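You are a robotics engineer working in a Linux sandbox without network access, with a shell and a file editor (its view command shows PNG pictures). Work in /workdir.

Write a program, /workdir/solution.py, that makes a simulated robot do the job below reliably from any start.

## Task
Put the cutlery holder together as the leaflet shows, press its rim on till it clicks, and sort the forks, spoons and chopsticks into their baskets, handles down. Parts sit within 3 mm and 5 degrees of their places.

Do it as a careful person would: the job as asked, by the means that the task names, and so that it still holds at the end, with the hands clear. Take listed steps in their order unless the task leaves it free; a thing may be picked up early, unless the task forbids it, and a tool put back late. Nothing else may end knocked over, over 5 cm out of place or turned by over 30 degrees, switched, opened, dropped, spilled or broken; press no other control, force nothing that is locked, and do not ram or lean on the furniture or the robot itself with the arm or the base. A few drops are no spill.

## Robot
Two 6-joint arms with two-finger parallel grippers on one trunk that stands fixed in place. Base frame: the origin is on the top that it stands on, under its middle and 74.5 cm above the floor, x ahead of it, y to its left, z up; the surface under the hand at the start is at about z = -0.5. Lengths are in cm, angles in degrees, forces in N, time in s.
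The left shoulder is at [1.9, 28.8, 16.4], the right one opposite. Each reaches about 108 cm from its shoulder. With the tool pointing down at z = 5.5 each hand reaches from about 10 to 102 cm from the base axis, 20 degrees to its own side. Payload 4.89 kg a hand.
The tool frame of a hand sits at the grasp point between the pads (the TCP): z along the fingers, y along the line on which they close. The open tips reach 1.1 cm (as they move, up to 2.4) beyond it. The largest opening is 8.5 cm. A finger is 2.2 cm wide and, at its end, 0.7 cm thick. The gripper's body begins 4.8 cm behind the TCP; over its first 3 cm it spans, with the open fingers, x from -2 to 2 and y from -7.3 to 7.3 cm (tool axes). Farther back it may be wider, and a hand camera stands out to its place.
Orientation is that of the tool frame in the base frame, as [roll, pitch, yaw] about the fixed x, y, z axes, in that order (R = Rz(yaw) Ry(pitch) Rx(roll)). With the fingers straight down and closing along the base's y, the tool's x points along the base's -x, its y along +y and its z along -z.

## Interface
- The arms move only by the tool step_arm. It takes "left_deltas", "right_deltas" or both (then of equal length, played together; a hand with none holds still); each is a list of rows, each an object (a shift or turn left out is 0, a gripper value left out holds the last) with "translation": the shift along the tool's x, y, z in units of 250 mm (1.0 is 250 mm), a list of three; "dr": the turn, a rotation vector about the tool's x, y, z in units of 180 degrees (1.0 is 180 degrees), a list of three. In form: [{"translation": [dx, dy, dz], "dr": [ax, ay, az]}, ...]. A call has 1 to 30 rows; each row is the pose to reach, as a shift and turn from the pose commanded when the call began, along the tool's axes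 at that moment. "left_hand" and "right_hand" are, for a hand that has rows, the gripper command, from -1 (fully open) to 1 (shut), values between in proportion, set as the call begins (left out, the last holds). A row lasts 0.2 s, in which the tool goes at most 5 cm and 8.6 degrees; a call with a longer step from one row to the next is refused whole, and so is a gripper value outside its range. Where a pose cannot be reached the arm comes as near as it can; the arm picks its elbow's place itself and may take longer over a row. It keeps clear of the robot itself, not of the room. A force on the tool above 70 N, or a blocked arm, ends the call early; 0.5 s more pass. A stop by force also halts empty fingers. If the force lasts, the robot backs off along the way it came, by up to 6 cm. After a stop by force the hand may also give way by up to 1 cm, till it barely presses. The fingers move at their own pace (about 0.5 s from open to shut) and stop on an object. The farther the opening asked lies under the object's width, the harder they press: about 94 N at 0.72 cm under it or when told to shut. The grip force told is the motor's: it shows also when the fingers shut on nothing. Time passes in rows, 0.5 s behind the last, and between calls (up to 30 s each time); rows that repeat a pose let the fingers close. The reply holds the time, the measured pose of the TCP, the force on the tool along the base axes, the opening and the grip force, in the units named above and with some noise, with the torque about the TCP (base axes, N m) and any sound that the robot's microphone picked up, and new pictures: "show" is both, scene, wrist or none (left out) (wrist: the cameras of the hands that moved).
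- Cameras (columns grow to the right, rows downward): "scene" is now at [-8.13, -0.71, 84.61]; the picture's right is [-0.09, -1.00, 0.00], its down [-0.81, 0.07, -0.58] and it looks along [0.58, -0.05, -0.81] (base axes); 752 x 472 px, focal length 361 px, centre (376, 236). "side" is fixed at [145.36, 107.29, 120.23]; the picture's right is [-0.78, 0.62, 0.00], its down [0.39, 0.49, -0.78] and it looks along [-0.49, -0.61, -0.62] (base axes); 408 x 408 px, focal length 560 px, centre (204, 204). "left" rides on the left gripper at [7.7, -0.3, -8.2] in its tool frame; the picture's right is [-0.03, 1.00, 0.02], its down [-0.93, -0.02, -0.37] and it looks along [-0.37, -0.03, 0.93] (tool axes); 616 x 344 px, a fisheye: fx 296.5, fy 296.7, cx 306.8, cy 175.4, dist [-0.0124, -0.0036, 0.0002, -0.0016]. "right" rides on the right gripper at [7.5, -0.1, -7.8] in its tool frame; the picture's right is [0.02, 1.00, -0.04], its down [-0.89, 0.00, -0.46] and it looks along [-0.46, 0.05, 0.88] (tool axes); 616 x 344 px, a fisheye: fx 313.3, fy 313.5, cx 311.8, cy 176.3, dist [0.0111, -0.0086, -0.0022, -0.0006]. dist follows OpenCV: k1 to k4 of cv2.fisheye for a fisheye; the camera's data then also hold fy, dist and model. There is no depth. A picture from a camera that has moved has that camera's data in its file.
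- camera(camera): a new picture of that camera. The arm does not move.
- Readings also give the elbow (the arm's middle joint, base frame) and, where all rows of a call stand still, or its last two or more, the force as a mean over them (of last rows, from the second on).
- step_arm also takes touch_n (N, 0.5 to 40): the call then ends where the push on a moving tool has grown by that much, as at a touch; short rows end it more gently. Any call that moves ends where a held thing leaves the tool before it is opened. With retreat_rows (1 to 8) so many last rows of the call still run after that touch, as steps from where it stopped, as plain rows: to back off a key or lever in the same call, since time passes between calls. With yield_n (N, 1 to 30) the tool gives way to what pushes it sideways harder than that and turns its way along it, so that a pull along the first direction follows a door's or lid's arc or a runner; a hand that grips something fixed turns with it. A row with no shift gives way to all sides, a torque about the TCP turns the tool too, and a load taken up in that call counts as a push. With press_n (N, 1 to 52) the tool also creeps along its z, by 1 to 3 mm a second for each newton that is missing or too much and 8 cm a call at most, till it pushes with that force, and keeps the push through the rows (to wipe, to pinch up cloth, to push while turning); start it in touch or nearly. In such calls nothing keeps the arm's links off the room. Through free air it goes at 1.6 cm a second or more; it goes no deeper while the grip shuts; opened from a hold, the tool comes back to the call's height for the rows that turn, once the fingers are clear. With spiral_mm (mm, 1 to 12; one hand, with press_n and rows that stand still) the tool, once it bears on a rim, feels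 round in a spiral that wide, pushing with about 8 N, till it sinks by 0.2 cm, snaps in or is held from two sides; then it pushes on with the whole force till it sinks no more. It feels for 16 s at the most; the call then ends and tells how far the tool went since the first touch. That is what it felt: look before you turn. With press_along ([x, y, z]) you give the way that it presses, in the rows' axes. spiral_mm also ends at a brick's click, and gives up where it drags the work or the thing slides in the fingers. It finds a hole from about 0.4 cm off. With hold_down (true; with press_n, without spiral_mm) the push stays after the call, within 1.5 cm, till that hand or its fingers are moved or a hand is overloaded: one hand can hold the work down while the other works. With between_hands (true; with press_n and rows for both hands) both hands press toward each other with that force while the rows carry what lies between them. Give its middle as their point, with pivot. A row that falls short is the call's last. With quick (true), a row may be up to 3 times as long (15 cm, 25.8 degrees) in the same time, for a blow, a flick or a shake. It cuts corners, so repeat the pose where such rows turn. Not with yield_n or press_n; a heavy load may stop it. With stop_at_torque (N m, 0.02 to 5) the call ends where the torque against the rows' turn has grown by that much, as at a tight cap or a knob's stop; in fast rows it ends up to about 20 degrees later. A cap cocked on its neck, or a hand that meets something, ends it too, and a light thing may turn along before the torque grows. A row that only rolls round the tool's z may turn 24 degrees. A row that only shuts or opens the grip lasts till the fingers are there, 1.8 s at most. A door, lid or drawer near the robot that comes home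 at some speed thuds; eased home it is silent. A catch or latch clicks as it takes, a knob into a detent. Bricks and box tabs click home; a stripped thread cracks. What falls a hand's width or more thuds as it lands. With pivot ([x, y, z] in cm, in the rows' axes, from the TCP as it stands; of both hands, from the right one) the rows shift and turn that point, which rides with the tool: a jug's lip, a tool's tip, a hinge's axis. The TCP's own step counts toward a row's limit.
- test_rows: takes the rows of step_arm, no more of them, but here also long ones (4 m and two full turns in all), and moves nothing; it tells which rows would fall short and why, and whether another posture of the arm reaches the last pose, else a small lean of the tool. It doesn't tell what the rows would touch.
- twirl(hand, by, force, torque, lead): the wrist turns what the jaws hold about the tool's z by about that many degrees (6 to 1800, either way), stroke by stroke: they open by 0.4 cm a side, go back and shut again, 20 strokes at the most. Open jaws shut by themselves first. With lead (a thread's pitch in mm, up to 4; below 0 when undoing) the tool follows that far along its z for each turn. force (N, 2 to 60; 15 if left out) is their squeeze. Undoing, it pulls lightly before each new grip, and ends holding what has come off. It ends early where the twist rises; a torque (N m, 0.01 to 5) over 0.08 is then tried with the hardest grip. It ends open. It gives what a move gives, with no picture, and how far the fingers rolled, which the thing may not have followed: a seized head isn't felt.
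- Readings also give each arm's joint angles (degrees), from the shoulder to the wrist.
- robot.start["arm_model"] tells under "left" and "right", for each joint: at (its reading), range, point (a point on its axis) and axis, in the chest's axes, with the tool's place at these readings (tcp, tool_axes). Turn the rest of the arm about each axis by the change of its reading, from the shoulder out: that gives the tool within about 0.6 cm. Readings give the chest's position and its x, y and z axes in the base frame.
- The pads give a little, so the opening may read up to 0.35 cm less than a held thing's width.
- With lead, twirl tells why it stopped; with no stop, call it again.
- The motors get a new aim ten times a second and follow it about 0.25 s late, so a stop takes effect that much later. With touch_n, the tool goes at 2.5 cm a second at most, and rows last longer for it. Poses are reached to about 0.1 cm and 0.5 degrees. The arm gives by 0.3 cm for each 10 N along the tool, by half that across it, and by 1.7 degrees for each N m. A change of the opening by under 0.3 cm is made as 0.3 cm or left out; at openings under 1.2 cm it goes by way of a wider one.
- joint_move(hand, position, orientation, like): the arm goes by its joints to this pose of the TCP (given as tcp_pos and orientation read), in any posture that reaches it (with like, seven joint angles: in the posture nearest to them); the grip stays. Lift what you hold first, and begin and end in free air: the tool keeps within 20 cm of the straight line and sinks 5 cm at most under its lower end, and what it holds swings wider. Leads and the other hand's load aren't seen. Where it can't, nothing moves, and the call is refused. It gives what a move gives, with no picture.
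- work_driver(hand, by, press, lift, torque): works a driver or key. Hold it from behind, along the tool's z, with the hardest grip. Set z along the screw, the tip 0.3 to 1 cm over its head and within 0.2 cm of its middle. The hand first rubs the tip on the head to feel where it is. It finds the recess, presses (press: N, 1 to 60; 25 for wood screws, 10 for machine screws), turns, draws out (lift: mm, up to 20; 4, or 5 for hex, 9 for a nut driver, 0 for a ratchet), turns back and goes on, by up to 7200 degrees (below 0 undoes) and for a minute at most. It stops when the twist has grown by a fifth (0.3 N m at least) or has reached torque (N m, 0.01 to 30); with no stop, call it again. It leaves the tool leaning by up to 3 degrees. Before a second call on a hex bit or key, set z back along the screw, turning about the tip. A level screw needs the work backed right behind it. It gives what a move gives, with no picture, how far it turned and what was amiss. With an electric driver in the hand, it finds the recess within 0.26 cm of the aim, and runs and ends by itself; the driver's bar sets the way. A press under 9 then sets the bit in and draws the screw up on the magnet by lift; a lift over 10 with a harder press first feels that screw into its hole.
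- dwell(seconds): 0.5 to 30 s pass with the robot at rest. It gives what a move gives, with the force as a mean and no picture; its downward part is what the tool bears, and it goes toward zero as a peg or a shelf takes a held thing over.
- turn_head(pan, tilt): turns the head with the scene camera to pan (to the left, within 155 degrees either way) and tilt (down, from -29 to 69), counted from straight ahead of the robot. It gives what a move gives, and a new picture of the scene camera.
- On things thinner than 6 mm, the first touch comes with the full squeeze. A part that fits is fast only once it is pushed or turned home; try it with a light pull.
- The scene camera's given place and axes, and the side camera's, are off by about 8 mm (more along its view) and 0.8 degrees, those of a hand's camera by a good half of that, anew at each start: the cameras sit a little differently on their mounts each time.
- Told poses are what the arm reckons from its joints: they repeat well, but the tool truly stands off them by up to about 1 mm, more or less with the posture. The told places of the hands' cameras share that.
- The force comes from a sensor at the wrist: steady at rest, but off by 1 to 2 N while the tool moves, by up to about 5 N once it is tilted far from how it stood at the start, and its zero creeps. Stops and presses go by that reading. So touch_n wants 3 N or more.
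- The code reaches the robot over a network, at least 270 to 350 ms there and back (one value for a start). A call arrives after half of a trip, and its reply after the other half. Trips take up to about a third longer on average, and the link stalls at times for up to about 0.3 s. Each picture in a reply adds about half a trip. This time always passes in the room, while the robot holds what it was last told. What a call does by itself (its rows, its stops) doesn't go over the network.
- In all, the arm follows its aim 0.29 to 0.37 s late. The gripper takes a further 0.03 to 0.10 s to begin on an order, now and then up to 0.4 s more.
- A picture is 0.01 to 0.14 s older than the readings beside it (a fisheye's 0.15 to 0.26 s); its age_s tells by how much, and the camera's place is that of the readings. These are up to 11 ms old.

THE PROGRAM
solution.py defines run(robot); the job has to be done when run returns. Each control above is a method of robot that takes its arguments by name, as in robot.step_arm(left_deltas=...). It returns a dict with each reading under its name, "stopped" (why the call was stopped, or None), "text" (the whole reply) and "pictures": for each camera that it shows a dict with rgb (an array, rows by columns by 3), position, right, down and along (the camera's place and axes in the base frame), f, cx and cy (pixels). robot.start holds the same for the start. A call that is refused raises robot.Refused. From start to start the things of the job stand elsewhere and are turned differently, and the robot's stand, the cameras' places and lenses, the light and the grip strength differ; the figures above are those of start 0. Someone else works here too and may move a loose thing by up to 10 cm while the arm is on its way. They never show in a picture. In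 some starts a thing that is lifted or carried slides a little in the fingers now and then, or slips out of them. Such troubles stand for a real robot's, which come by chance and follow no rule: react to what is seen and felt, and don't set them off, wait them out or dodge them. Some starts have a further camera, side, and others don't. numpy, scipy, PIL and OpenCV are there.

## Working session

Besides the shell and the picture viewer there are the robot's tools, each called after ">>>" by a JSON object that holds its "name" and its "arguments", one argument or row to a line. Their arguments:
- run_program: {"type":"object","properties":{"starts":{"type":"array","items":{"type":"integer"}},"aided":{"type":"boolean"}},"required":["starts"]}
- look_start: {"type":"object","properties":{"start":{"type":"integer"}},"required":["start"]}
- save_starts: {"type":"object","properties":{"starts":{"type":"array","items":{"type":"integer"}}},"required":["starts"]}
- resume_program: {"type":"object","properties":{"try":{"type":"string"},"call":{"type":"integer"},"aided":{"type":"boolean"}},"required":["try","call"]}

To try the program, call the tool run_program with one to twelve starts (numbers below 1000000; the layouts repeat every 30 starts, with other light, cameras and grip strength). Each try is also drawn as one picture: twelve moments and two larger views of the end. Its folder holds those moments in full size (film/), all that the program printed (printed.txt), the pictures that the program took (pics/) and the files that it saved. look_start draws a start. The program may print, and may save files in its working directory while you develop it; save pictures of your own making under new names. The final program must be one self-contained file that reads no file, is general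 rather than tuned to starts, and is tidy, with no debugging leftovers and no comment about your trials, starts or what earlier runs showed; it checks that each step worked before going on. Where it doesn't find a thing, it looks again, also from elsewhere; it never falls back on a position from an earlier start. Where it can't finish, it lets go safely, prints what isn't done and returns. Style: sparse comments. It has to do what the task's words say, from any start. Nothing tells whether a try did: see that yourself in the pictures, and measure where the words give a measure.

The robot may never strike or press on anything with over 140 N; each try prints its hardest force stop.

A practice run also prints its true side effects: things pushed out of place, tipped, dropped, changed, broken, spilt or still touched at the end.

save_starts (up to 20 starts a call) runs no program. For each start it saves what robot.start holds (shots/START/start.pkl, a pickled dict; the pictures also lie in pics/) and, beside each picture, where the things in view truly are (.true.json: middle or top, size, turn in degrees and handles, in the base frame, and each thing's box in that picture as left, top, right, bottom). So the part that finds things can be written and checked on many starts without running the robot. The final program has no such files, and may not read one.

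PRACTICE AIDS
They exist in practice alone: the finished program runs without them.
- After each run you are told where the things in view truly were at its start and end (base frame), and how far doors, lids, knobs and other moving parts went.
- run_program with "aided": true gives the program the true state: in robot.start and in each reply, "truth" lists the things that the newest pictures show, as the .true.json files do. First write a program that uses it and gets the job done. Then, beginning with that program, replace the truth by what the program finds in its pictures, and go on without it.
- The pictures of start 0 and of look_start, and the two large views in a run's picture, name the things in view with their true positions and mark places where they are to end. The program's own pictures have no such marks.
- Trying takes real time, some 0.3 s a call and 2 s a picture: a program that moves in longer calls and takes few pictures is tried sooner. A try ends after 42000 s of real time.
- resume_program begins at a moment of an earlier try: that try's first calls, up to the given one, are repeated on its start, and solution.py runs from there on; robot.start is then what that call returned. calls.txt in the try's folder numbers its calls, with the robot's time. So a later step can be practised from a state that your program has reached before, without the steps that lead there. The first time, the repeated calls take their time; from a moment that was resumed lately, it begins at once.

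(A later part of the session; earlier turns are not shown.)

```bash
cd /workdir && ls && wc -l src/*.py && cat src/10_geom.py src/20_vision.py
```

```text
build.sh
cam.py
dbg.py
dev
dry.py
dry.sh
dry_extra.py
ed.py
ev.sh
feas.py
layout.pkl
mont.py
mount0.pkl
nt.sh
pics
prof.py
runs
shots
solution.py
src
start0
t.py
t1.py
t10.py
t11.py
t12.py
t13.py
t2.py
t3.py
t4.py
t5.py
t6.py
t7.py
t8.py
t9.py
trays.json
truth.py
tt.py
v
  114 src/10_geom.py
  284 src/20_vision.py
   48 src/25_search.py
  203 src/30_things.py
  313 src/40_arm.py
  209 src/50_cell.py
   52 src/55_grasps.py
  405 src/60_job.py
 1628 total
"""Assembles the cutlery holder as its leaflet shows and sorts the cutlery into it.

Lengths are in cm, angles in degrees, forces in N. Poses are 4x4 matrices.
"""
import copy

import cv2
import numpy as np
from scipy.optimize import least_squares
from scipy.spatial.distance import cdist
from scipy.spatial.transform import Rotation


# ---------------------------------------------------------------- geometry

def shift(x=0.0, y=0.0, z=0.0):
    T = np.eye(4)
    T[:3, 3] = x, y, z
    return T


def turn(x=0.0, y=0.0, z=0.0):
    T = np.eye(4)
    T[:3, :3] = cv2.Rodrigues(np.radians([x, y, z], dtype=float))[0]
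    return T


def twist(v):
    T = turn(*v[3:])
    T[:3, 3] = v[:3]
    return T


def flat(x, y, z, yaw):
    return twist([x, y, z, 0, 0, yaw])


def inv(T):
    U = np.eye(4)
    U[:3, :3] = T[:3, :3].T
    U[:3, 3] = -T[:3, 3] @ T[:3, :3]
    return U


def apply(T, P):
    return np.asarray(P, float) @ T[:3, :3].T + T[:3, 3]


def unit(v):
    v = np.asarray(v, float)
    return v / (np.linalg.norm(v, axis=-1, keepdims=True) + 1e-12)


def rotvec(T):
    return Rotation.from_matrix(T[:3, :3]).as_rotvec(degrees=True)


def yaw_of(T):
    return np.degrees(np.arctan2(T[1, 0], T[0, 0]))


def tilt_of(T):
    return np.degrees(np.arccos(np.clip(T[2, 2], -1, 1)))


def gap(A, B):
    """Distance and angle between two poses."""
    D = inv(A) @ B
    return np.linalg.norm(D[:3, 3]), np.linalg.norm(rotvec(D))


def blend(A, B, share):
    D = inv(A) @ B
    return A @ twist(share * np.r_[D[:3, 3], rotvec(D)])


def line(A, B):
    distance, angle = gap(A, B)
    return np.array([blend(A, B, share) for share in np.linspace(0, 1, int(max(distance, angle / 3)) + 2)])


class Box:
    def __init__(self, low, high, pose=np.eye(4)):
        self.low, self.high, self.pose = np.array(low, float), np.array(high, float), pose

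    def at(self, T):
        return Box(self.low, self.high, T @ self.pose)

    def grid(self, spacing=4.5):
        cuts = [np.linspace(a, b, int((b - a) / spacing) + 2) for a, b in zip(self.low, self.high)]
        return apply(self.pose, np.stack(np.meshgrid(*cuts), -1).reshape(-1, 3))


class Boxes:
    """Many boxes, tested against many points at once."""

    def __init__(self, boxes):
        self.boxes = boxes
        self.back = np.array([shift(*-(box.low + box.high) / 2) @ inv(box.pose) for box in boxes]).reshape(-1, 4, 4)
        self.half = np.array([(box.high - box.low) / 2 for box in boxes]).reshape(-1, 3, 1)

    def local(self, P):
        return self.back[:, :3, :3] @ P.reshape(-1, 3).T + self.back[:, :3, 3:]

    def distances(self, P):
        d = abs(self.local(P)) - self.half
        return (np.linalg.norm(np.maximum(d, 0), axis=1) + np.minimum(d.max(1), 0)).reshape(-1, *P.shape[:-1])

    def hide(self, eye, P):
        eye = self.local(eye)
        d = self.local(P) - eye + 1e-9
        middle, spread = -eye / d, self.half / abs(d)
        enter, leave = (middle - spread).max(1), (middle + spread).min(1)
        return ((enter < leave) & (leave > 0) & (enter < 0.99)).any(0).reshape(P.shape[:-1])


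# ---------------------------------------------------------------- pictures

class View:
    """A picture with its camera; `mount` corrects the camera's told pose."""

    def __init__(self, picture, mount=np.eye(4), blinds=()):
        self.rgb = np.asarray(picture["rgb"], np.float32)
        axes = np.array([picture["right"], picture["down"], picture["along"]], float).T
        self.told = shift(*picture["position"])
        self.told[:3, :3] = Rotation.from_matrix(axes).as_matrix()
        self.pose = self.told @ mount
        self.focal = np.array([picture["f"], picture.get("fy", picture["f"])])
        self.centre = np.array([picture["cx"], picture["cy"]])
        self.dist = picture["dist"] if picture.get("model") == "fisheye" else None
        self.blinds = Boxes(blinds)

    @property
    def eye(self):
        return self.pose[:3, 3]

    def behind(self, boxes):
        view = copy.copy(self)
        view.blinds = Boxes([*self.blinds.boxes, *boxes])
        return view

    def project(self, P):
        q = (P - self.eye) @ self.pose[:3, :3]
        if self.dist is None:
            scale = 1 / np.maximum(q[..., 2], 1e-3)
        else:
            r = np.hypot(q[..., 0], q[..., 1]) + 1e-9
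            t = np.minimum(np.arctan2(r, q[..., 2]), 1.4)
            scale = t * np.polyval([*self.dist[::-1], 1], t * t) / r
        return q[..., :2] * scale[..., None] * self.focal + self.centre

    def sees(self, P):
        uv = self.project(P)
        size = np.array(self.rgb.shape[1::-1])
        ok = ((uv > 3) & (uv < size - 4)).all(-1)
        if self.dist is not None:
            ok &= np.linalg.norm((uv - self.centre) / self.focal, axis=-1) < 0.98
        ok[ok] = ~self.blinds.hide(self.eye, P[ok])
        return ok

    def sample(self, uv, image=None):
        grid = uv.reshape(len(uv), -1, 2).astype(np.float32)
        image = self.rgb if image is None else image
        out = cv2.remap(image, grid, None, cv2.INTER_CUBIC, borderMode=cv2.BORDER_REPLICATE)
        return out.reshape(uv.shape[:-1] + image.shape[2:])


# An edge model is an array of short pieces: two ends, then the normals of the two faces that meet there.

def edge(a, b, n1, n2, step=1.2):
    a, b = np.array(a, float), np.array(b, float)
    cuts = np.linspace(a, b, max(1, round(np.linalg.norm(b - a) / step)) + 1)
    return [[p, q, n1, n2] for p, q in zip(cuts, cuts[1:])]


def frame_edges(hx, hy, z, up=1, out=1, at=(0, 0), trim=0.15, step=1.2):
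    """A level rectangle; out is -1 round a hole."""
    x, y = at
    pieces = []
    for s in (-1, 1):
        pieces += edge((x + s * hx, y - hy + trim, z), (x + s * hx, y + hy - trim, z), (0, 0, up), (s * out, 0, 0), step)
        pieces += edge((x - hx + trim, y + s * hy, z), (x + hx - trim, y + s * hy, z), (0, 0, up), (0, s * out, 0), step)
    return pieces


def post_edges(hx, hy, low, high, step=1.5):
    return [piece for sx in (-1, 1) for sy in (-1, 1)
            for piece in edge((sx * hx, sy * hy, low), (sx * hx, sy * hy, high), (sx, 0, 0), (0, sy, 0), step)]


# Each cue rates colour profiles (pieces, steps of half a pixel from inside to outside, rgb).

def slope(profiles):
    padded = np.pad(profiles, [(0, 0), (2, 2)] + [(0, 0)] * (profiles.ndim - 2), "edge")
    return padded[:, 4:] + padded[:, 3:-1] - padded[:, 1:-3] - padded[:, :-4]


def tone(rgb):
    return np.log(rgb.clip(0) + 12)


def redness(rgb):
    return tone(rgb) @ [1.7, -1.7, 0.5]


def paleness(rgb):
    return tone(rgb) @ [0.3, 0.45, 0.25]


def steeliness(rgb):
    return tone(rgb) @ [-0.3, 0.5, 0.8]


def black_on_wood(profiles):
    return slope(profiles @ [1.0, 0.0, -0.85])


def any_step(profiles):
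    return 35 * np.linalg.norm(slope(tone(profiles)), axis=-1)


def pale_on_dark(profiles):
    return -slope(profiles @ [0.3, 0.45, 0.25]) * 40 / (profiles.mean((1, 2)) + 10)[:, None]


def red_on_plain(profiles):
    return -30 * slope(redness(profiles))


def bright_line(profiles):
    f = np.pad(profiles @ [-0.3, 0.5, 0.8], [(0, 0), (7, 7)], "edge")
    middle = (f[:, 5:-9] + f[:, 7:-7] + f[:, 9:-5]) / 3
    return middle - 0.75 * np.maximum(f[:, :-14], f[:, 14:]) - 0.25 * np.minimum(f[:, :-14], f[:, 14:])


class Shape:
    """What a thing looks like (edges, cue) and the room it takes (boxes)."""

    def __init__(self, edges, cue, boxes, outline=False, hiding=()):
        self.edges, self.cue, self.boxes = np.array(edges, float), cue, boxes
        self.outline, self.hiding = outline, Boxes(hiding)

    def on_any_ground(self):
        shape = copy.copy(self)
        shape.cue = self.cue if self.cue is bright_line else any_step
        return shape

    def points(self, spacing=4.5):
        return np.vstack([box.grid(spacing) for box in self.boxes])

    def stretch(self, points):
        return np.digitize(points[:, 1] / abs(self.edges[:, :2, 1]).max(), [-0.4, 0.4])

    def visible(self, view, T):
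        """Ends of the pieces in sight, and for each a direction away from the thing."""
        a, b, n1, n2 = self.edges.transpose(1, 0, 2)
        eye = apply(inv(T), view.eye)
        sight = unit(eye - (a + b) / 2)
        f1, f2 = (sight * n1).sum(-1), (sight * n2).sum(-1)
        ok = f1 * f2 < 0 if self.outline else np.maximum(f1, f2) > 0.12
        ok &= ~self.hiding.hide(eye, self.edges[:, :2]).any(1)
        return a[ok], b[ok], (n1 + n2)[ok]

    def match(self, view, T, reach):
        """Seeks each piece within `reach` pixels: model points, normals, pixels, strengths."""
        a, b, away = self.visible(view, T)
        ok = view.sees(apply(T, [a, b])).all(0)
        if not ok.any():
            return np.zeros((0, 3)), np.zeros((0, 2)), np.zeros((0, 2)), np.zeros(0)
        a, b, away = a[ok], b[ok], away[ok]
        points = a[:, None] + (b - a)[:, None] * np.linspace(0.07, 0.93, 7)[:, None]
        uv = view.project(apply(T, points))
        normal = unit((uv[:, -1] - uv[:, 0])[:, ::-1] * [1, -1])
        outside = view.project(apply(T, points[:, 3] + 0.05 * away)) - uv[:, 3]
        normal *= np.where((normal * outside).sum(-1) < 0, -1, 1)[:, None]
        steps = np.arange(-reach - 4, reach + 4.1, 0.5)
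        profiles = view.sample(uv[:, :, None] + normal[:, None, None] * steps[:, None]).mean(1)
        score = self.cue(profiles)
        peak = np.zeros(score.shape, bool)
        peak[:, 8:-8] = (score[:, 8:-8] >= score[:, 7:-9]) & (score[:, 8:-8] > score[:, 9:-7])
        best = (peak * score * np.exp(-(steps / reach) ** 2)).argmax(1).clip(1, len(steps) - 2)
        rows = np.arange(len(best))
        left, top, right = (score[rows, best + k] for k in (-1, 0, 1))
        offset = steps[best] + (0.25 * (left - right) / np.minimum(left - 2 * top + right, -1e-6)).clip(-0.3, 0.3)
        return points[:, 3], normal, uv[:, 3] + normal * offset[:, None], (top * peak[rows, best]).clip(0)


class Rod(Shape):
    """A slim thing along x. Each section is x, half width, height of the sides, depth of the keel."""

    def __init__(self, sections, thickness, cue, step=0.8):
        self.sections = sections = np.array(sections, float)
        x = np.concatenate([np.linspace(p, q, max(1, round((q - p) / step)), endpoint=False)
                            for p, q in zip(sections[:, 0], sections[1:, 0])] + [sections[-1:, 0]])
        w, z, keel = (np.interp(x, sections[:, 0], sections[:, k]) for k in (1, 2, 3))
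        self.thickness, self.square = thickness, thickness is None
        h = w if self.square else thickness / 2
        self.spine, self.half = np.stack([x, 0 * x, z], -1), w
        self.rings = np.stack([np.stack([x, sy * w, z + sz * h], -1) for sy in (-1, 1) for sz in (-1, 1)]
                              + [np.stack([x, sy * 0.35 * w, z - keel], -1) for sy in (-1, 1)], 1)
        parts = [self.rings[max(i[0] - 1, 0):i[-1] + 1] for i in np.array_split(np.arange(len(x)), 3)]
        boxes = [Box(part.min((0, 1)), part.max((0, 1))) for part in parts]
        super().__init__([], cue, boxes)

    def turned_over(self):
        return Rod(self.sections * [1, 1, -1, -1] + [0, 0, 1.3, 0], self.thickness, self.cue)

    def stretch(self, points):
        return np.digitize(points[:, 0], np.linspace(self.spine[0, 0] + 0.1, self.spine[-1, 0] - 0.1, 5))

    def point(self, x):
        return np.array([x, 0.0, np.interp(x, self.spine[:, 0], self.spine[:, 2])])

    def upright(self):
        """Its pose when it stands on the handle's end, with its upper face toward +x."""
        end = self.spine[0]
        run, _, rise = self.point(0) - end
        return turn(z=180) @ turn(y=np.degrees(np.arctan2(rise, run)) - 90) @ shift(*-end)

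    def width(self, x):
        return 2 * np.interp(x, self.spine[:, 0], self.half)

    def visible(self, view, T):
        sight = apply(inv(T), view.eye) - self.spine[1:]
        across = unit(np.cross(np.diff(self.spine, axis=0), sight))
        extent = ((self.rings[1:] + self.rings[:-1]) * across[:, None]).sum(-1)
        i = np.arange(len(across))
        hi, lo = extent.argmax(1), extent.argmin(1)
        last = [0, 0, -1, -1]
        ends, half = self.spine[last], self.half[last, None]
        sides = across[last] * half * [[0.9], [-0.9], [0.9], [-0.9]]
        if self.square:
            ends[:, 1:] -= unit(sight[0, 1:]) * half * np.sign(sight[last, :1] * ends[:, :1])
        return (np.concatenate([self.rings[i, hi], self.rings[i, lo], ends]),
                np.concatenate([self.rings[i + 1, hi], self.rings[i + 1, lo], ends + sides]),
                np.concatenate([across, -across, np.outer([-1, -1, 1, 1], [1, 0, 0])]))


def misses(view, T, found):
    points, normal, uv, _ = found
    return ((view.project(apply(T, points)) - uv) * normal).sum(-1)


def weights(found):
    strength = found[3]
    return np.sqrt((strength / (np.median(strength) + 3)).clip(0, 1)) if len(strength) else strength


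def agreement(shape, views, T):
    """How well the pictures show the edges in sight just there, overall and in the shape's worst stretch."""
    hits, places = [np.zeros(0)], [np.zeros(0)]
    for view in views:
        found = shape.match(view, T, 4)
        leeway = (0.08 * view.focal[0] / np.linalg.norm(apply(T, found[0]) - view.eye, axis=1)).clip(1.3, 3)
        hits.append(np.exp(-(misses(view, T, found) / leeway) ** 2) * (found[3] / 12).clip(0, 1))
        places.append(shape.stretch(found[0]))
    hits, places = np.concatenate(hits), np.concatenate(places)
    if len(hits) < 8:
        return 0.0
    return 0.6 * hits.mean() + 0.4 * min(np.r_[hits[places == k], 0.5].mean() for k in np.unique(places))


LEVEL = (5, 5, 0, 0, 0, 20)
FREE = (5, 5, 5, 20, 20, 20)


def refine(shape, views, T, slack=LEVEL, reaches=(10, 6, 3, 2)):
    """Fits the pose to the edges; `slack` is how far each of its six freedoms may stray."""
    slack, x, start = np.array(slack, float), np.zeros(6), T
    for reach in reaches:
        rows = [np.zeros((0, 8))]
        for view in views:
            points, normal, uv, _ = found = shape.match(view, T, reach)
            miss = ((view.project(apply(T, points + 0.01 * np.eye(4)[:, None, :3])) - uv) * normal).sum(-1)
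            pull = (miss[:3] - miss[3]).T / 0.01
            rows.append(np.c_[pull, np.radians(np.cross(points, pull)), miss[3], weights(found) ** 2])
        rows = np.vstack(rows)
        J, miss, trust, step = rows[:, :6] * slack, rows[:, 6], rows[:, 7], np.zeros(6)
        for _ in range(8):
            w = trust / (1 + ((miss + J @ step) / (0.3 * reach)) ** 2)
            step = -np.linalg.solve(J.T @ (J * w[:, None]) + np.eye(6), J.T @ (w * miss) + x)
        x += step
        T = start @ twist(x * slack)
    return T, agreement(shape, views, T)


def displacement(shape, A, B):
    return np.linalg.norm(apply(A, shape.points()) - apply(B, shape.points()), axis=1).max()


def nearest_views(views, shape, T, count=3):
    points = apply(T, shape.points())
    worth = np.array([view.sees(points).mean() / np.linalg.norm(view.eye - T[:3, 3]) for view in views])
    return [views[i] for i in np.argsort(-worth)[:count] if worth[i] >= 0.35 * worth.max()]


def best_fit(fits):
    return max(fits, key=lambda fit: fit[1], default=(None, 0.0))
```

```bash
cd /workdir && cat src/60_job.py
```

```text
# ---------------------------------------------------------------- handling

class Plan:
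    """Which arm takes which thing how, and the way (a row of its poses) that it then goes."""

    def __init__(self, cost=np.inf, thing=None, arm=None, grasp=None, way=None):
        self.cost, self.thing, self.arm, self.grasp, self.way = cost, thing, arm, grasp, way

    def __lt__(self, other):
        return self.cost < other.cost

    def __bool__(self):
        return bool(np.isfinite(self.cost))


def way_down(pose, height=7):
    return np.array([shift(z=height) @ pose, pose])


class Handling:
    """Taking things up and setting them down."""

    def __init__(self, cell):
        self.cell = cell

    def costs(self, thing, ways, grasps):
        """For each arm, grasp and way how awkward it is; infinite where it can't be done."""
        costs = np.zeros((2, len(grasps), len(ways))) + [[grasp.cost] for grasp in grasps]
        for i, arm in enumerate(self.cell.arms):
            for opening in {grasp.opening for grasp in grasps}:
                chosen = [j for j, grasp in enumerate(grasps) if grasp.opening == opening]
                poses = np.array([way @ grasps[j].pose for j in chosen for way in ways])
                room = arm.room(poses, opening, [thing, "mat"])
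                angles = np.nan_to_num(arm.linkage.angles(poses[:, -1]))
                strain = (((angles - [0, 10, 110, 0, 0, 0]) / [60, 45, 70, 90, 70, 170]) ** 2).sum(1)
                costs[i, chosen] += np.where(room > 0, strain + 3 * (0.8 - room).clip(0), np.inf).reshape(len(chosen), -1)
        return costs

    def grip_frame(self, thing):
        """The thing's pose, raised as far as needed to keep the finger tips off what it lies on."""
        ground = self.cell.level
        if apply(thing.pose, thing.shape.points())[:, 2].min() < ground - 0.6 * MAT:
            ground -= MAT
        return shift(z=max(0, ground - thing.place[2])) @ thing.pose

    def choose(self, thing, grasps, ways, way_costs):
        total = self.costs(thing, [way_down(self.grip_frame(thing))], grasps) + way_costs
        i, j, k = np.unravel_index(total.argmin(), total.shape)
        return Plan(total.min(), thing, self.cell.arms[i], grasps[j], ways[k])

    def plans(self, kind, ways, dislike):
        """The best direct plan; failing that, the best plan to lay a thing where it can be taken better."""
        things = self.cell.loose(kind)
        if not things:
            raise Trouble(f"no {kind.name} was found")
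        final = [grasp for grasp in GRASPS[kind] if grasp.final]
        placing = self.costs(things[0], ways, [grasp.slim() for grasp in final]) + dislike
        direct, detour = min(self.choose(thing, final, ways, placing) for thing in things), Plan()
        for thing in [] if direct else things:
            spots = self.free_spots(thing)
            if spots:
                onward = (self.costs(thing, spots, final) + placing.min(2, keepdims=True)).min((0, 1))
                best = np.argsort(onward)[:12]
                spots = [spots[k] for k in best]
                detour = min(detour, self.choose(thing, GRASPS[kind], spots, self.costs(thing, spots, GRASPS[kind]) + onward[best]))
        return direct, detour

    def free_spots(self, thing):
        tray, points = self.cell.tray.pose, thing.shape.points(2)
        others = Boxes([box.at(other.pose) for other in self.cell.things if other is not thing for box in other.shape.boxes])
        spots = [flat(x, y, -points[:, 2].min(), yaw) for x in (12, 15, -9.5) for y in (0, -8, 8) for yaw in range(0, 360, 30)]
        return [way_down(tray @ spot) for spot in spots
                if others.distances(apply(tray @ spot, points)).min() > 2 and abs(apply(spot, points)[:, 0] - 3).max() < 16]

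    def fetch(self, kind, ways, dislike=0.0):
        """Takes up a thing of this kind so that it can go one of these ways."""
        for _ in range(5):
            direct, detour = self.plans(kind, ways, dislike)
            if not (direct or detour):
                self.make_room(lambda: min(self.plans(kind, ways, dislike)))
            elif self.take(direct or detour):
                if direct:
                    return direct.arm, direct.way
                self.set_down(detour.arm, detour.way[-1] @ detour.grasp.pose)
        raise Trouble(f"the {kind.name} is out of reach")

    def inspect(self, arm, target, tool, distance=25):
        arm.grip(WIDEST)
        across = yaw_of(tool @ turn(z=90))
        offsets = sorted(cone(distance, 22, (across, across + 180)), key=lambda offset: np.linalg.norm(target + offset - arm.linkage.base))
        offsets += [offset for slant in (10, 30, 45, 60) for far in (30, 22) for offset in cone(far, slant, range(180, -180, -45))]
        view = arm.look(target, offsets, near=tool)
        if view is None:
            raise Trouble(f"the {arm.name} camera cannot get a close look")
        return view

    def confirm(self, thing, views):
        pose, score = thing.on_either_face(lambda face: thing.kind.refit(face, views, thing.pose))
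        if score < 0.55 or agreement(thing.shape, views[-1:], pose) < 0.4:
            raise Trouble(f"the {thing.name} is not where it was")
        thing.pose = pose
        return score

    def take(self, plan):
        """False if a close look shows that the thing lies otherwise than the plan has it."""
        arm, thing, grasp = plan.arm, plan.thing, plan.grasp
        expected = thing.pose
        views = [self.inspect(arm, apply(thing.pose, (0, 0, thing.shape.boxes[0].high[2])), thing.pose @ grasp.pose)]
        self.confirm(thing, views)
        if displacement(thing.shape, expected, thing.pose) > 2.5:
            return False
        arm.grip(grasp.opening)
        arm.travel(shift(z=5.5) @ self.grip_frame(thing) @ grasp.pose)
        self.confirm(thing, views + [arm.picture()])
        if displacement(thing.shape, expected, thing.pose) > 2.5:
            return False
        tool = self.grip_frame(thing) @ grasp.pose
        arm.glide(shift(*3.4 * thing.pose[:3, 2]) @ tool)
        if not arm.feel(tool, 5, 0.4) and isinstance(thing.kind, Piece):
            if apply(thing.pose, thing.shape.point(grasp.point[0]))[2] < self.grip_frame(thing)[2, 3] + 0.6:
                arm.feel(shift(z=-0.4) @ tool, 3, 0.1)
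        if gap(arm.pose, tool)[0] < 0.7:
            error = inv(arm.pose) @ thing.pose @ grasp.pose
            arm.hold, arm.source = twist([error[0, 3], 0, error[2, 3], 0, rotvec(error)[1], 0]) @ inv(grasp.pose), arm.pose
            if max(grasp.width - 0.45, 0.26) < arm.grip(0) < grasp.width + 0.45:
                arm.load, arm.held_width = thing, arm.width
                arm.rise(4)
                return True
        arm.grip(grasp.opening)
        arm.rise(7)
        raise Trouble(f"the fingers missed the {thing.name}")

    def set_down(self, arm, tool):
        if sum(gap(arm.pose, shift(z=4) @ tool)) > 2:
            arm.travel(shift(z=4) @ tool)
        arm.feel(tool, 4, 0.25)
        self.let_go(arm)

    def let_go(self, arm):
        thing = arm.load
        thing.pose, arm.load = arm.pose @ arm.hold, None
        arm.grip(min(arm.width + 1.5, WIDEST))
        arm.rise(6)

    def view_load(self, arm):
        """A part shows well to the hand's own camera; a piece only from the side, to the other hand's."""
        if not isinstance(arm.load.kind, Piece):
            return [arm.picture()]
        watcher, middle = arm.other, (arm.pose @ arm.hold)[:3, 3]
        watcher.grip(WIDEST)
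        views = [watcher.look(middle, [offset for far, slant in ((22, 65), (25, 50), (32, 60), (34, 40))
                                       for offset in cone(far, slant, arm.linkage.inward * np.array(bearings))])
                 for bearings in ((125, 140, 110), (85, 70, 55))]
        if not watcher.park() or not any(views):
            raise Trouble(f"the {arm.load.name} in the hand cannot be seen")
        return [view for view in views if view]

    def check_load(self, arm):
        """Sees how the load now sits between the fingers."""
        views, thing, pose = self.view_load(arm), arm.load, arm.pose @ arm.hold
        slack = (1, 0.1, 0.5, 1, 8, 0.5) if abs(arm.hold[1, 1]) > 0.7 else (0.1, 1, 1, 5, 0.3, 0.3)

        def fit(face):
            fits = [refine(face.on_any_ground(), views, pose, slack, reaches) for reaches in ((4, 3, 2), (9, 6, 3, 2), (16, 10, 6, 3, 2))]
            if best_fit(fits)[1] < 0.7:
                slides = [twist([x, 0, z + 1, 0, pitch, 0]) @ shift(z=-1) for x in (-0.7, 0, 0.7) for z in (-0.7, 0, 0.7) for pitch in range(-24, 25, 8)]
                fits += [refine(face.on_any_ground(), views, arm.pose @ slide @ arm.hold, slack) for slide in slides]
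            return best_fit(fits)

        seen, score = thing.on_either_face(fit)
        note('load', thing.name, ps(inv(pose) @ seen), '%.2f' % score, len(views), thing.kind.faces.index(thing.shape))
        if score < 0.45:
            raise Trouble(f"the {thing.name} is not in the hand as it was")
        if displacement(thing.shape, pose, seen) > 0.25:
            arm.hold = inv(arm.pose) @ seen

    def make_room(self, replan):
        """Slides the leaflet's stand aside, to where it hinders the arms least."""
        cell, options = self.cell, []
        start = cell.leaflet.pose
        for distance in (6, -6, 11, -11, 16, -16, 21, -21):
            goal = shift(*distance * cell.tray.pose[:3, 1]) @ start
            if abs(goal[1, 3]) < 13 and self.plan_slide(goal):
                cell.set_leaflet(goal)
                rest = [self.choose(thing, GRASPS[thing.kind], [None], 0).cost for thing in cell.loose(*KINDS)]
                options.append(Plan(replan().cost + np.minimum(rest, 10).sum() + abs(distance) / 8, way=goal))
                cell.set_leaflet(start)
        if not min(options, default=None):
            raise Trouble("there is no room to work")
        self.slide_leaflet(min(options).way)

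    def plan_slide(self, goal):
        cell, leaflet = self.cell, self.cell.leaflet
        start, costs = leaflet.pose, 0
        way = [blend(start, goal, share) for share in np.linspace(0, 1, 5)]
        foot = Boxes([LEAFLET_FOOT.at(pose) for pose in way])
        if any(foot.distances(apply(thing.pose, thing.shape.points(2))).min() < 0.3 for thing in cell.loose(*KINDS)):
            return Plan()
        for leaflet.pose in way:
            costs = costs + self.costs(None, [leaflet.pose @ SHEET @ way_down(np.eye(4), 6)], LEAFLET_GRASPS)
        leaflet.pose = start
        i, j, _ = np.unravel_index(costs.argmin(), costs.shape)
        return Plan(costs.min(), leaflet, cell.arms[i], LEAFLET_GRASPS[j], way)

    def slide_leaflet(self, goal):
        plan = self.plan_slide(goal)
        if not plan:
            raise Trouble("the leaflet cannot be moved")
        arm, leaflet, grasp = plan.arm, plan.thing, plan.grasp
        tool = leaflet.pose @ SHEET @ grasp.pose
        away = shift(*6 * (leaflet.pose @ SHEET)[:3, 2])
        arm.grip(grasp.opening)
        arm.travel(away @ tool)
        if not arm.feel(tool, 4):
            arm.grip(0)
            arm.rise(0.4)
            note('lifted', arm.reading('contact_force'), arm.reading('moment'))
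            arm.feel(shift(z=0.4) @ goal @ SHEET @ grasp.pose, 15)
            arm.feel(shift(z=-0.4) @ arm.pose, 15)
            self.cell.set_leaflet(shift(*(arm.pose - tool)[:2, 3]) @ leaflet.pose)
            arm.grip(grasp.opening)
        arm.glide(away @ arm.pose)
        note('leaflet', ps(leaflet.pose))
        arm.grip(WIDEST)
        self.cell.set_leaflet(self.cell.measure_leaflet(arm))
        note('leaflet', ps(leaflet.pose))


# ---------------------------------------------------------------- the job

class Job(Handling):
    def __init__(self, cell):
        super().__init__(cell)
        self.troubles = 0

    def attempt(self, step, check, tries=5):
        """Repeats a step till the check finds it done."""
        reason = None
        for _ in range(tries):
            try:
                if reason:
                    self.tidy_up()
                    if check():
                        return
                    self.cell.look_again(130 * self.troubles)
                    self.troubles += 1
                step()
                if check():
                    return
                reason = Trouble("it did not end in its place")
            except Trouble as trouble:
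                reason = trouble
            note('RETRY', reason)
            print('retry:', reason)
        raise reason

    def tidy_up(self):
        for arm in self.cell.arms:
            if arm.load:
                self.set_down(arm, arm.source)
            if arm.pose[2, 3] < self.cell.level + 16:
                arm.go(shift(z=self.cell.level + 17 - arm.pose[2, 3]) @ arm.pose)

    def nearest_arm(self, place):
        return min(self.cell.arms, key=lambda arm: np.linalg.norm(arm.pose[:3, 3] - place))

    def place_part(self, kind, seat, height):
        target = self.cell.tray.pose @ seat
        arm, (high, low) = self.fetch(kind, [way_down(target @ flat(0, 0, height, yaw), 2.5) for yaw in (0, 180)])

        def standoff():
            return (arm.pose @ arm.hold)[2, 3] - target[2, 3]

        def lower():
            touched = arm.feel(shift(z=-standoff() - 0.5) @ arm.pose, 6, 0.35)
            note('seat', ps(inv(target) @ arm.pose @ arm.hold), arm.reading('contact_force'))
            return touched and abs(standoff()) < 0.35

        arm.travel(high @ inv(arm.hold))
        for _ in range(3):
            self.check_load(arm)
            arm.glide(low @ inv(arm.hold), 1)
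            arm.step([low @ inv(arm.hold)] * 2)
            if lower() or lower() or arm.press(12, spiral_mm=3) and lower():
                return self.let_go(arm)
            arm.rise(height + 2.5 - standoff(), 1)
        raise Trouble(f"the {kind.name} does not go into its place")

    def view_holder(self, seat=np.eye(4)):
        top = apply(self.cell.tray.pose, (*seat[:2, 3], SLEEVE_HEIGHT + TRAY_FLOOR))
        arm = self.nearest_arm(top)
        arm.grip(WIDEST)
        views = [arm.look(top, cone(22, 20, bearings) + cone(28, 20, bearings)) for bearings in ((150, -150, 90), (-60, 60, -90))]
        return [view for view in views if view]

    def part_is_home(self, kind, seat):
        cell, views = self.cell, self.view_holder(seat)
        if kind is not RIM:
            cell.track_holder(views, Thing(kind.name, kind.shape, cell.tray.pose @ seat) if kind is SLEEVE else None)
        if not kind.sits_at(views, cell.tray.pose @ seat):
            return False
        cell.settle(kind, cell.tray.pose @ seat, kind.seated_shape)
        return True

    def fit_part(self, kind, seat, height):
        self.attempt(lambda: self.place_part(kind, seat, height), lambda: self.part_is_home(kind, seat))

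    def press_rim(self):
        """Presses on each cross bar, harder and harder till the rim has clicked."""
        arm = self.nearest_arm(self.cell.crown.place)
        arm.grip(0)
        for y in (-PITCH / 2, PITCH / 2):
            tools = [self.cell.crown.pose @ pointing((0, y, RIM_HEIGHT + tip_reach(0)), yaw) for yaw in (0, 90, 180, 270)]
            tool = tools[(arm.effort(tools) + 999 * (arm.room([[shift(z=3) @ tool] for tool in tools], 0) < 0)).argmin()]
            arm.travel(shift(z=3) @ tool)
            if not arm.feel(shift(z=-0.6) @ tool, 4, 0.25) or gap(arm.pose, tool)[0] > 0.45:
                arm.rise(4)
                raise Trouble("the rim was not felt where it was seen")
            note('rim', ps(inv(tool) @ arm.pose), arm.reading('contact_force'))
            for force in (25, 35, 45, 52):
                arm.press(force, 10)
                if self.rim_has_clicked():
                    break
            note('rim', force, ps(inv(tool) @ arm.pose), arm.reading('contact_force'))
            arm.rise(3)

    def rim_has_clicked(self):
        return "snap" in self.cell.sounds or "click" in self.cell.sounds

    def way_in(self, kind, slot, swing, lean):
        """The piece's poses: beside the holder, over the slot, at its mouth, and inside."""
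        return np.array([self.cell.tray.pose @ slot @ shift(x, 0, BASKET_HEIGHT + z) @ turn(x=-tilt) @ turn(z=swing) @ kind.shape.upright()
                         for x, z, tilt in ((8.5, 3.2, lean), (0, 3.2, lean), (0, -0.5, lean), (0, -5.2, 0))])

    def place_piece(self, kind, slot, lean):
        cell, swings = self.cell, np.array([0, 4, 10, 20, 30, -10, -20])
        arm, way = self.fetch(kind, [self.way_in(kind, slot, swing, lean) for swing in swings], abs(swings) / 4)
        beside, over, mouth, inside = inv(cell.tray.pose) @ way @ inv(kind.shape.upright())

        def tool(stage):
            return cell.tray.pose @ stage @ arm.load.shape.upright() @ inv(arm.hold)

        arm.travel(tool(beside))
        for _ in range(2):
            self.check_load(arm)
            arm.glide(tool(beside))
            if not cell.track_holder([arm.picture()], least=0.3):
                raise Trouble("the holder is not where it was")
            arm.glide(tool(over))
            if not arm.feel(tool(mouth), 4, 0.25):
                arm.feel(tool(inside), 4, 0.25)
            note('in', (arm.pose - tool(inside))[:3, 3], arm.reading('contact_force'), arm.width)
            if gap(arm.pose, tool(inside))[0] < 1.5:
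                cell.things.remove(arm.load)
                arm.load = None
                arm.grip(arm.width + 0.8)
                return arm.glide(arm.pose @ shift(z=-9), 1.2)
            arm.glide(tool(over), 1)
            arm.glide(tool(beside))
        raise Trouble(f"the {kind.name} does not go into its slot")

    def piece_is_home(self, kind, slot, basket):
        """Looks whether the holder stands, and something not of the basket's colour fills the slot's mouth."""
        cell, mouth = self.cell, slot @ shift(z=BASKET_HEIGHT)
        target = (cell.tray.pose @ mouth)[:3, 3]
        arm = self.nearest_arm(target)
        arm.grip(WIDEST)
        view = arm.look(target, [offset for far in (27, 32) for slant in (20, 12, 4) for offset in cone(far, slant, [yaw_of(cell.tray.pose)])])
        if not view or not cell.track_holder([view], least=0.3):
            raise Trouble("the holder is not where it was")
        rgb = view.sample(view.project(apply(cell.tray.pose @ mouth, level_grid(0.7, 0.7, 0.1))))
        filled = (np.delete(rgb, basket.channel, -1)[..., 0] > 0.8 * rgb[..., basket.channel] + 6).mean()
        note('stands', kind.name, ps(cell.tray.pose), slot[:2, 3], '%.2f' % filled)
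        half = (0.3, 0.3) if kind is CHOPSTICK else (0.5, 1.2)
        room = Box((-half[0], -half[1], 0), (*half, np.ptp(kind.shape.spine[:, 0]) + SLOT_FLOOR))
        cell.settle(kind, cell.tray.pose @ slot, Shape([], None, [room]))
        return True

    def do(self):
        cell = self.cell
        cell.get_bearings()
        leaflet_home = cell.leaflet.pose
        baskets = GREEN_BASKET, BLUE_BASKET, RED_BASKET
        seats = [shift(0, y, TRAY_FLOOR) for y in (-PITCH, 0, PITCH)]
        self.fit_part(SLEEVE, seats[1], 1.5)
        for kind, seat in zip(baskets, seats):
            self.fit_part(kind, seat, SLEEVE_HEIGHT + 0.5)
        self.fit_part(RIM, seats[1] @ shift(z=RIM_SEAT), 3.1)
        self.attempt(self.press_rim, self.rim_has_clicked, 3)
        cell.track_holder(self.view_holder())
        for kind, basket, seat in zip((CHOPSTICK, SPOON, FORK), baskets, seats):
            for x, y in SLOTS:
                slot, lean = seat @ shift(x, y), 7 * (y > 0 and kind is not CHOPSTICK)
                done = []
                self.attempt(lambda: done.append(self.place_piece(kind, slot, lean)), lambda: done and self.piece_is_home(kind, slot, basket))
        if gap(cell.leaflet.pose, leaflet_home)[0] > 1:
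            self.slide_leaflet(leaflet_home)
        for arm in self.cell.arms:
            arm.park()


def run(robot):
    Job(Cell(robot)).do()
```

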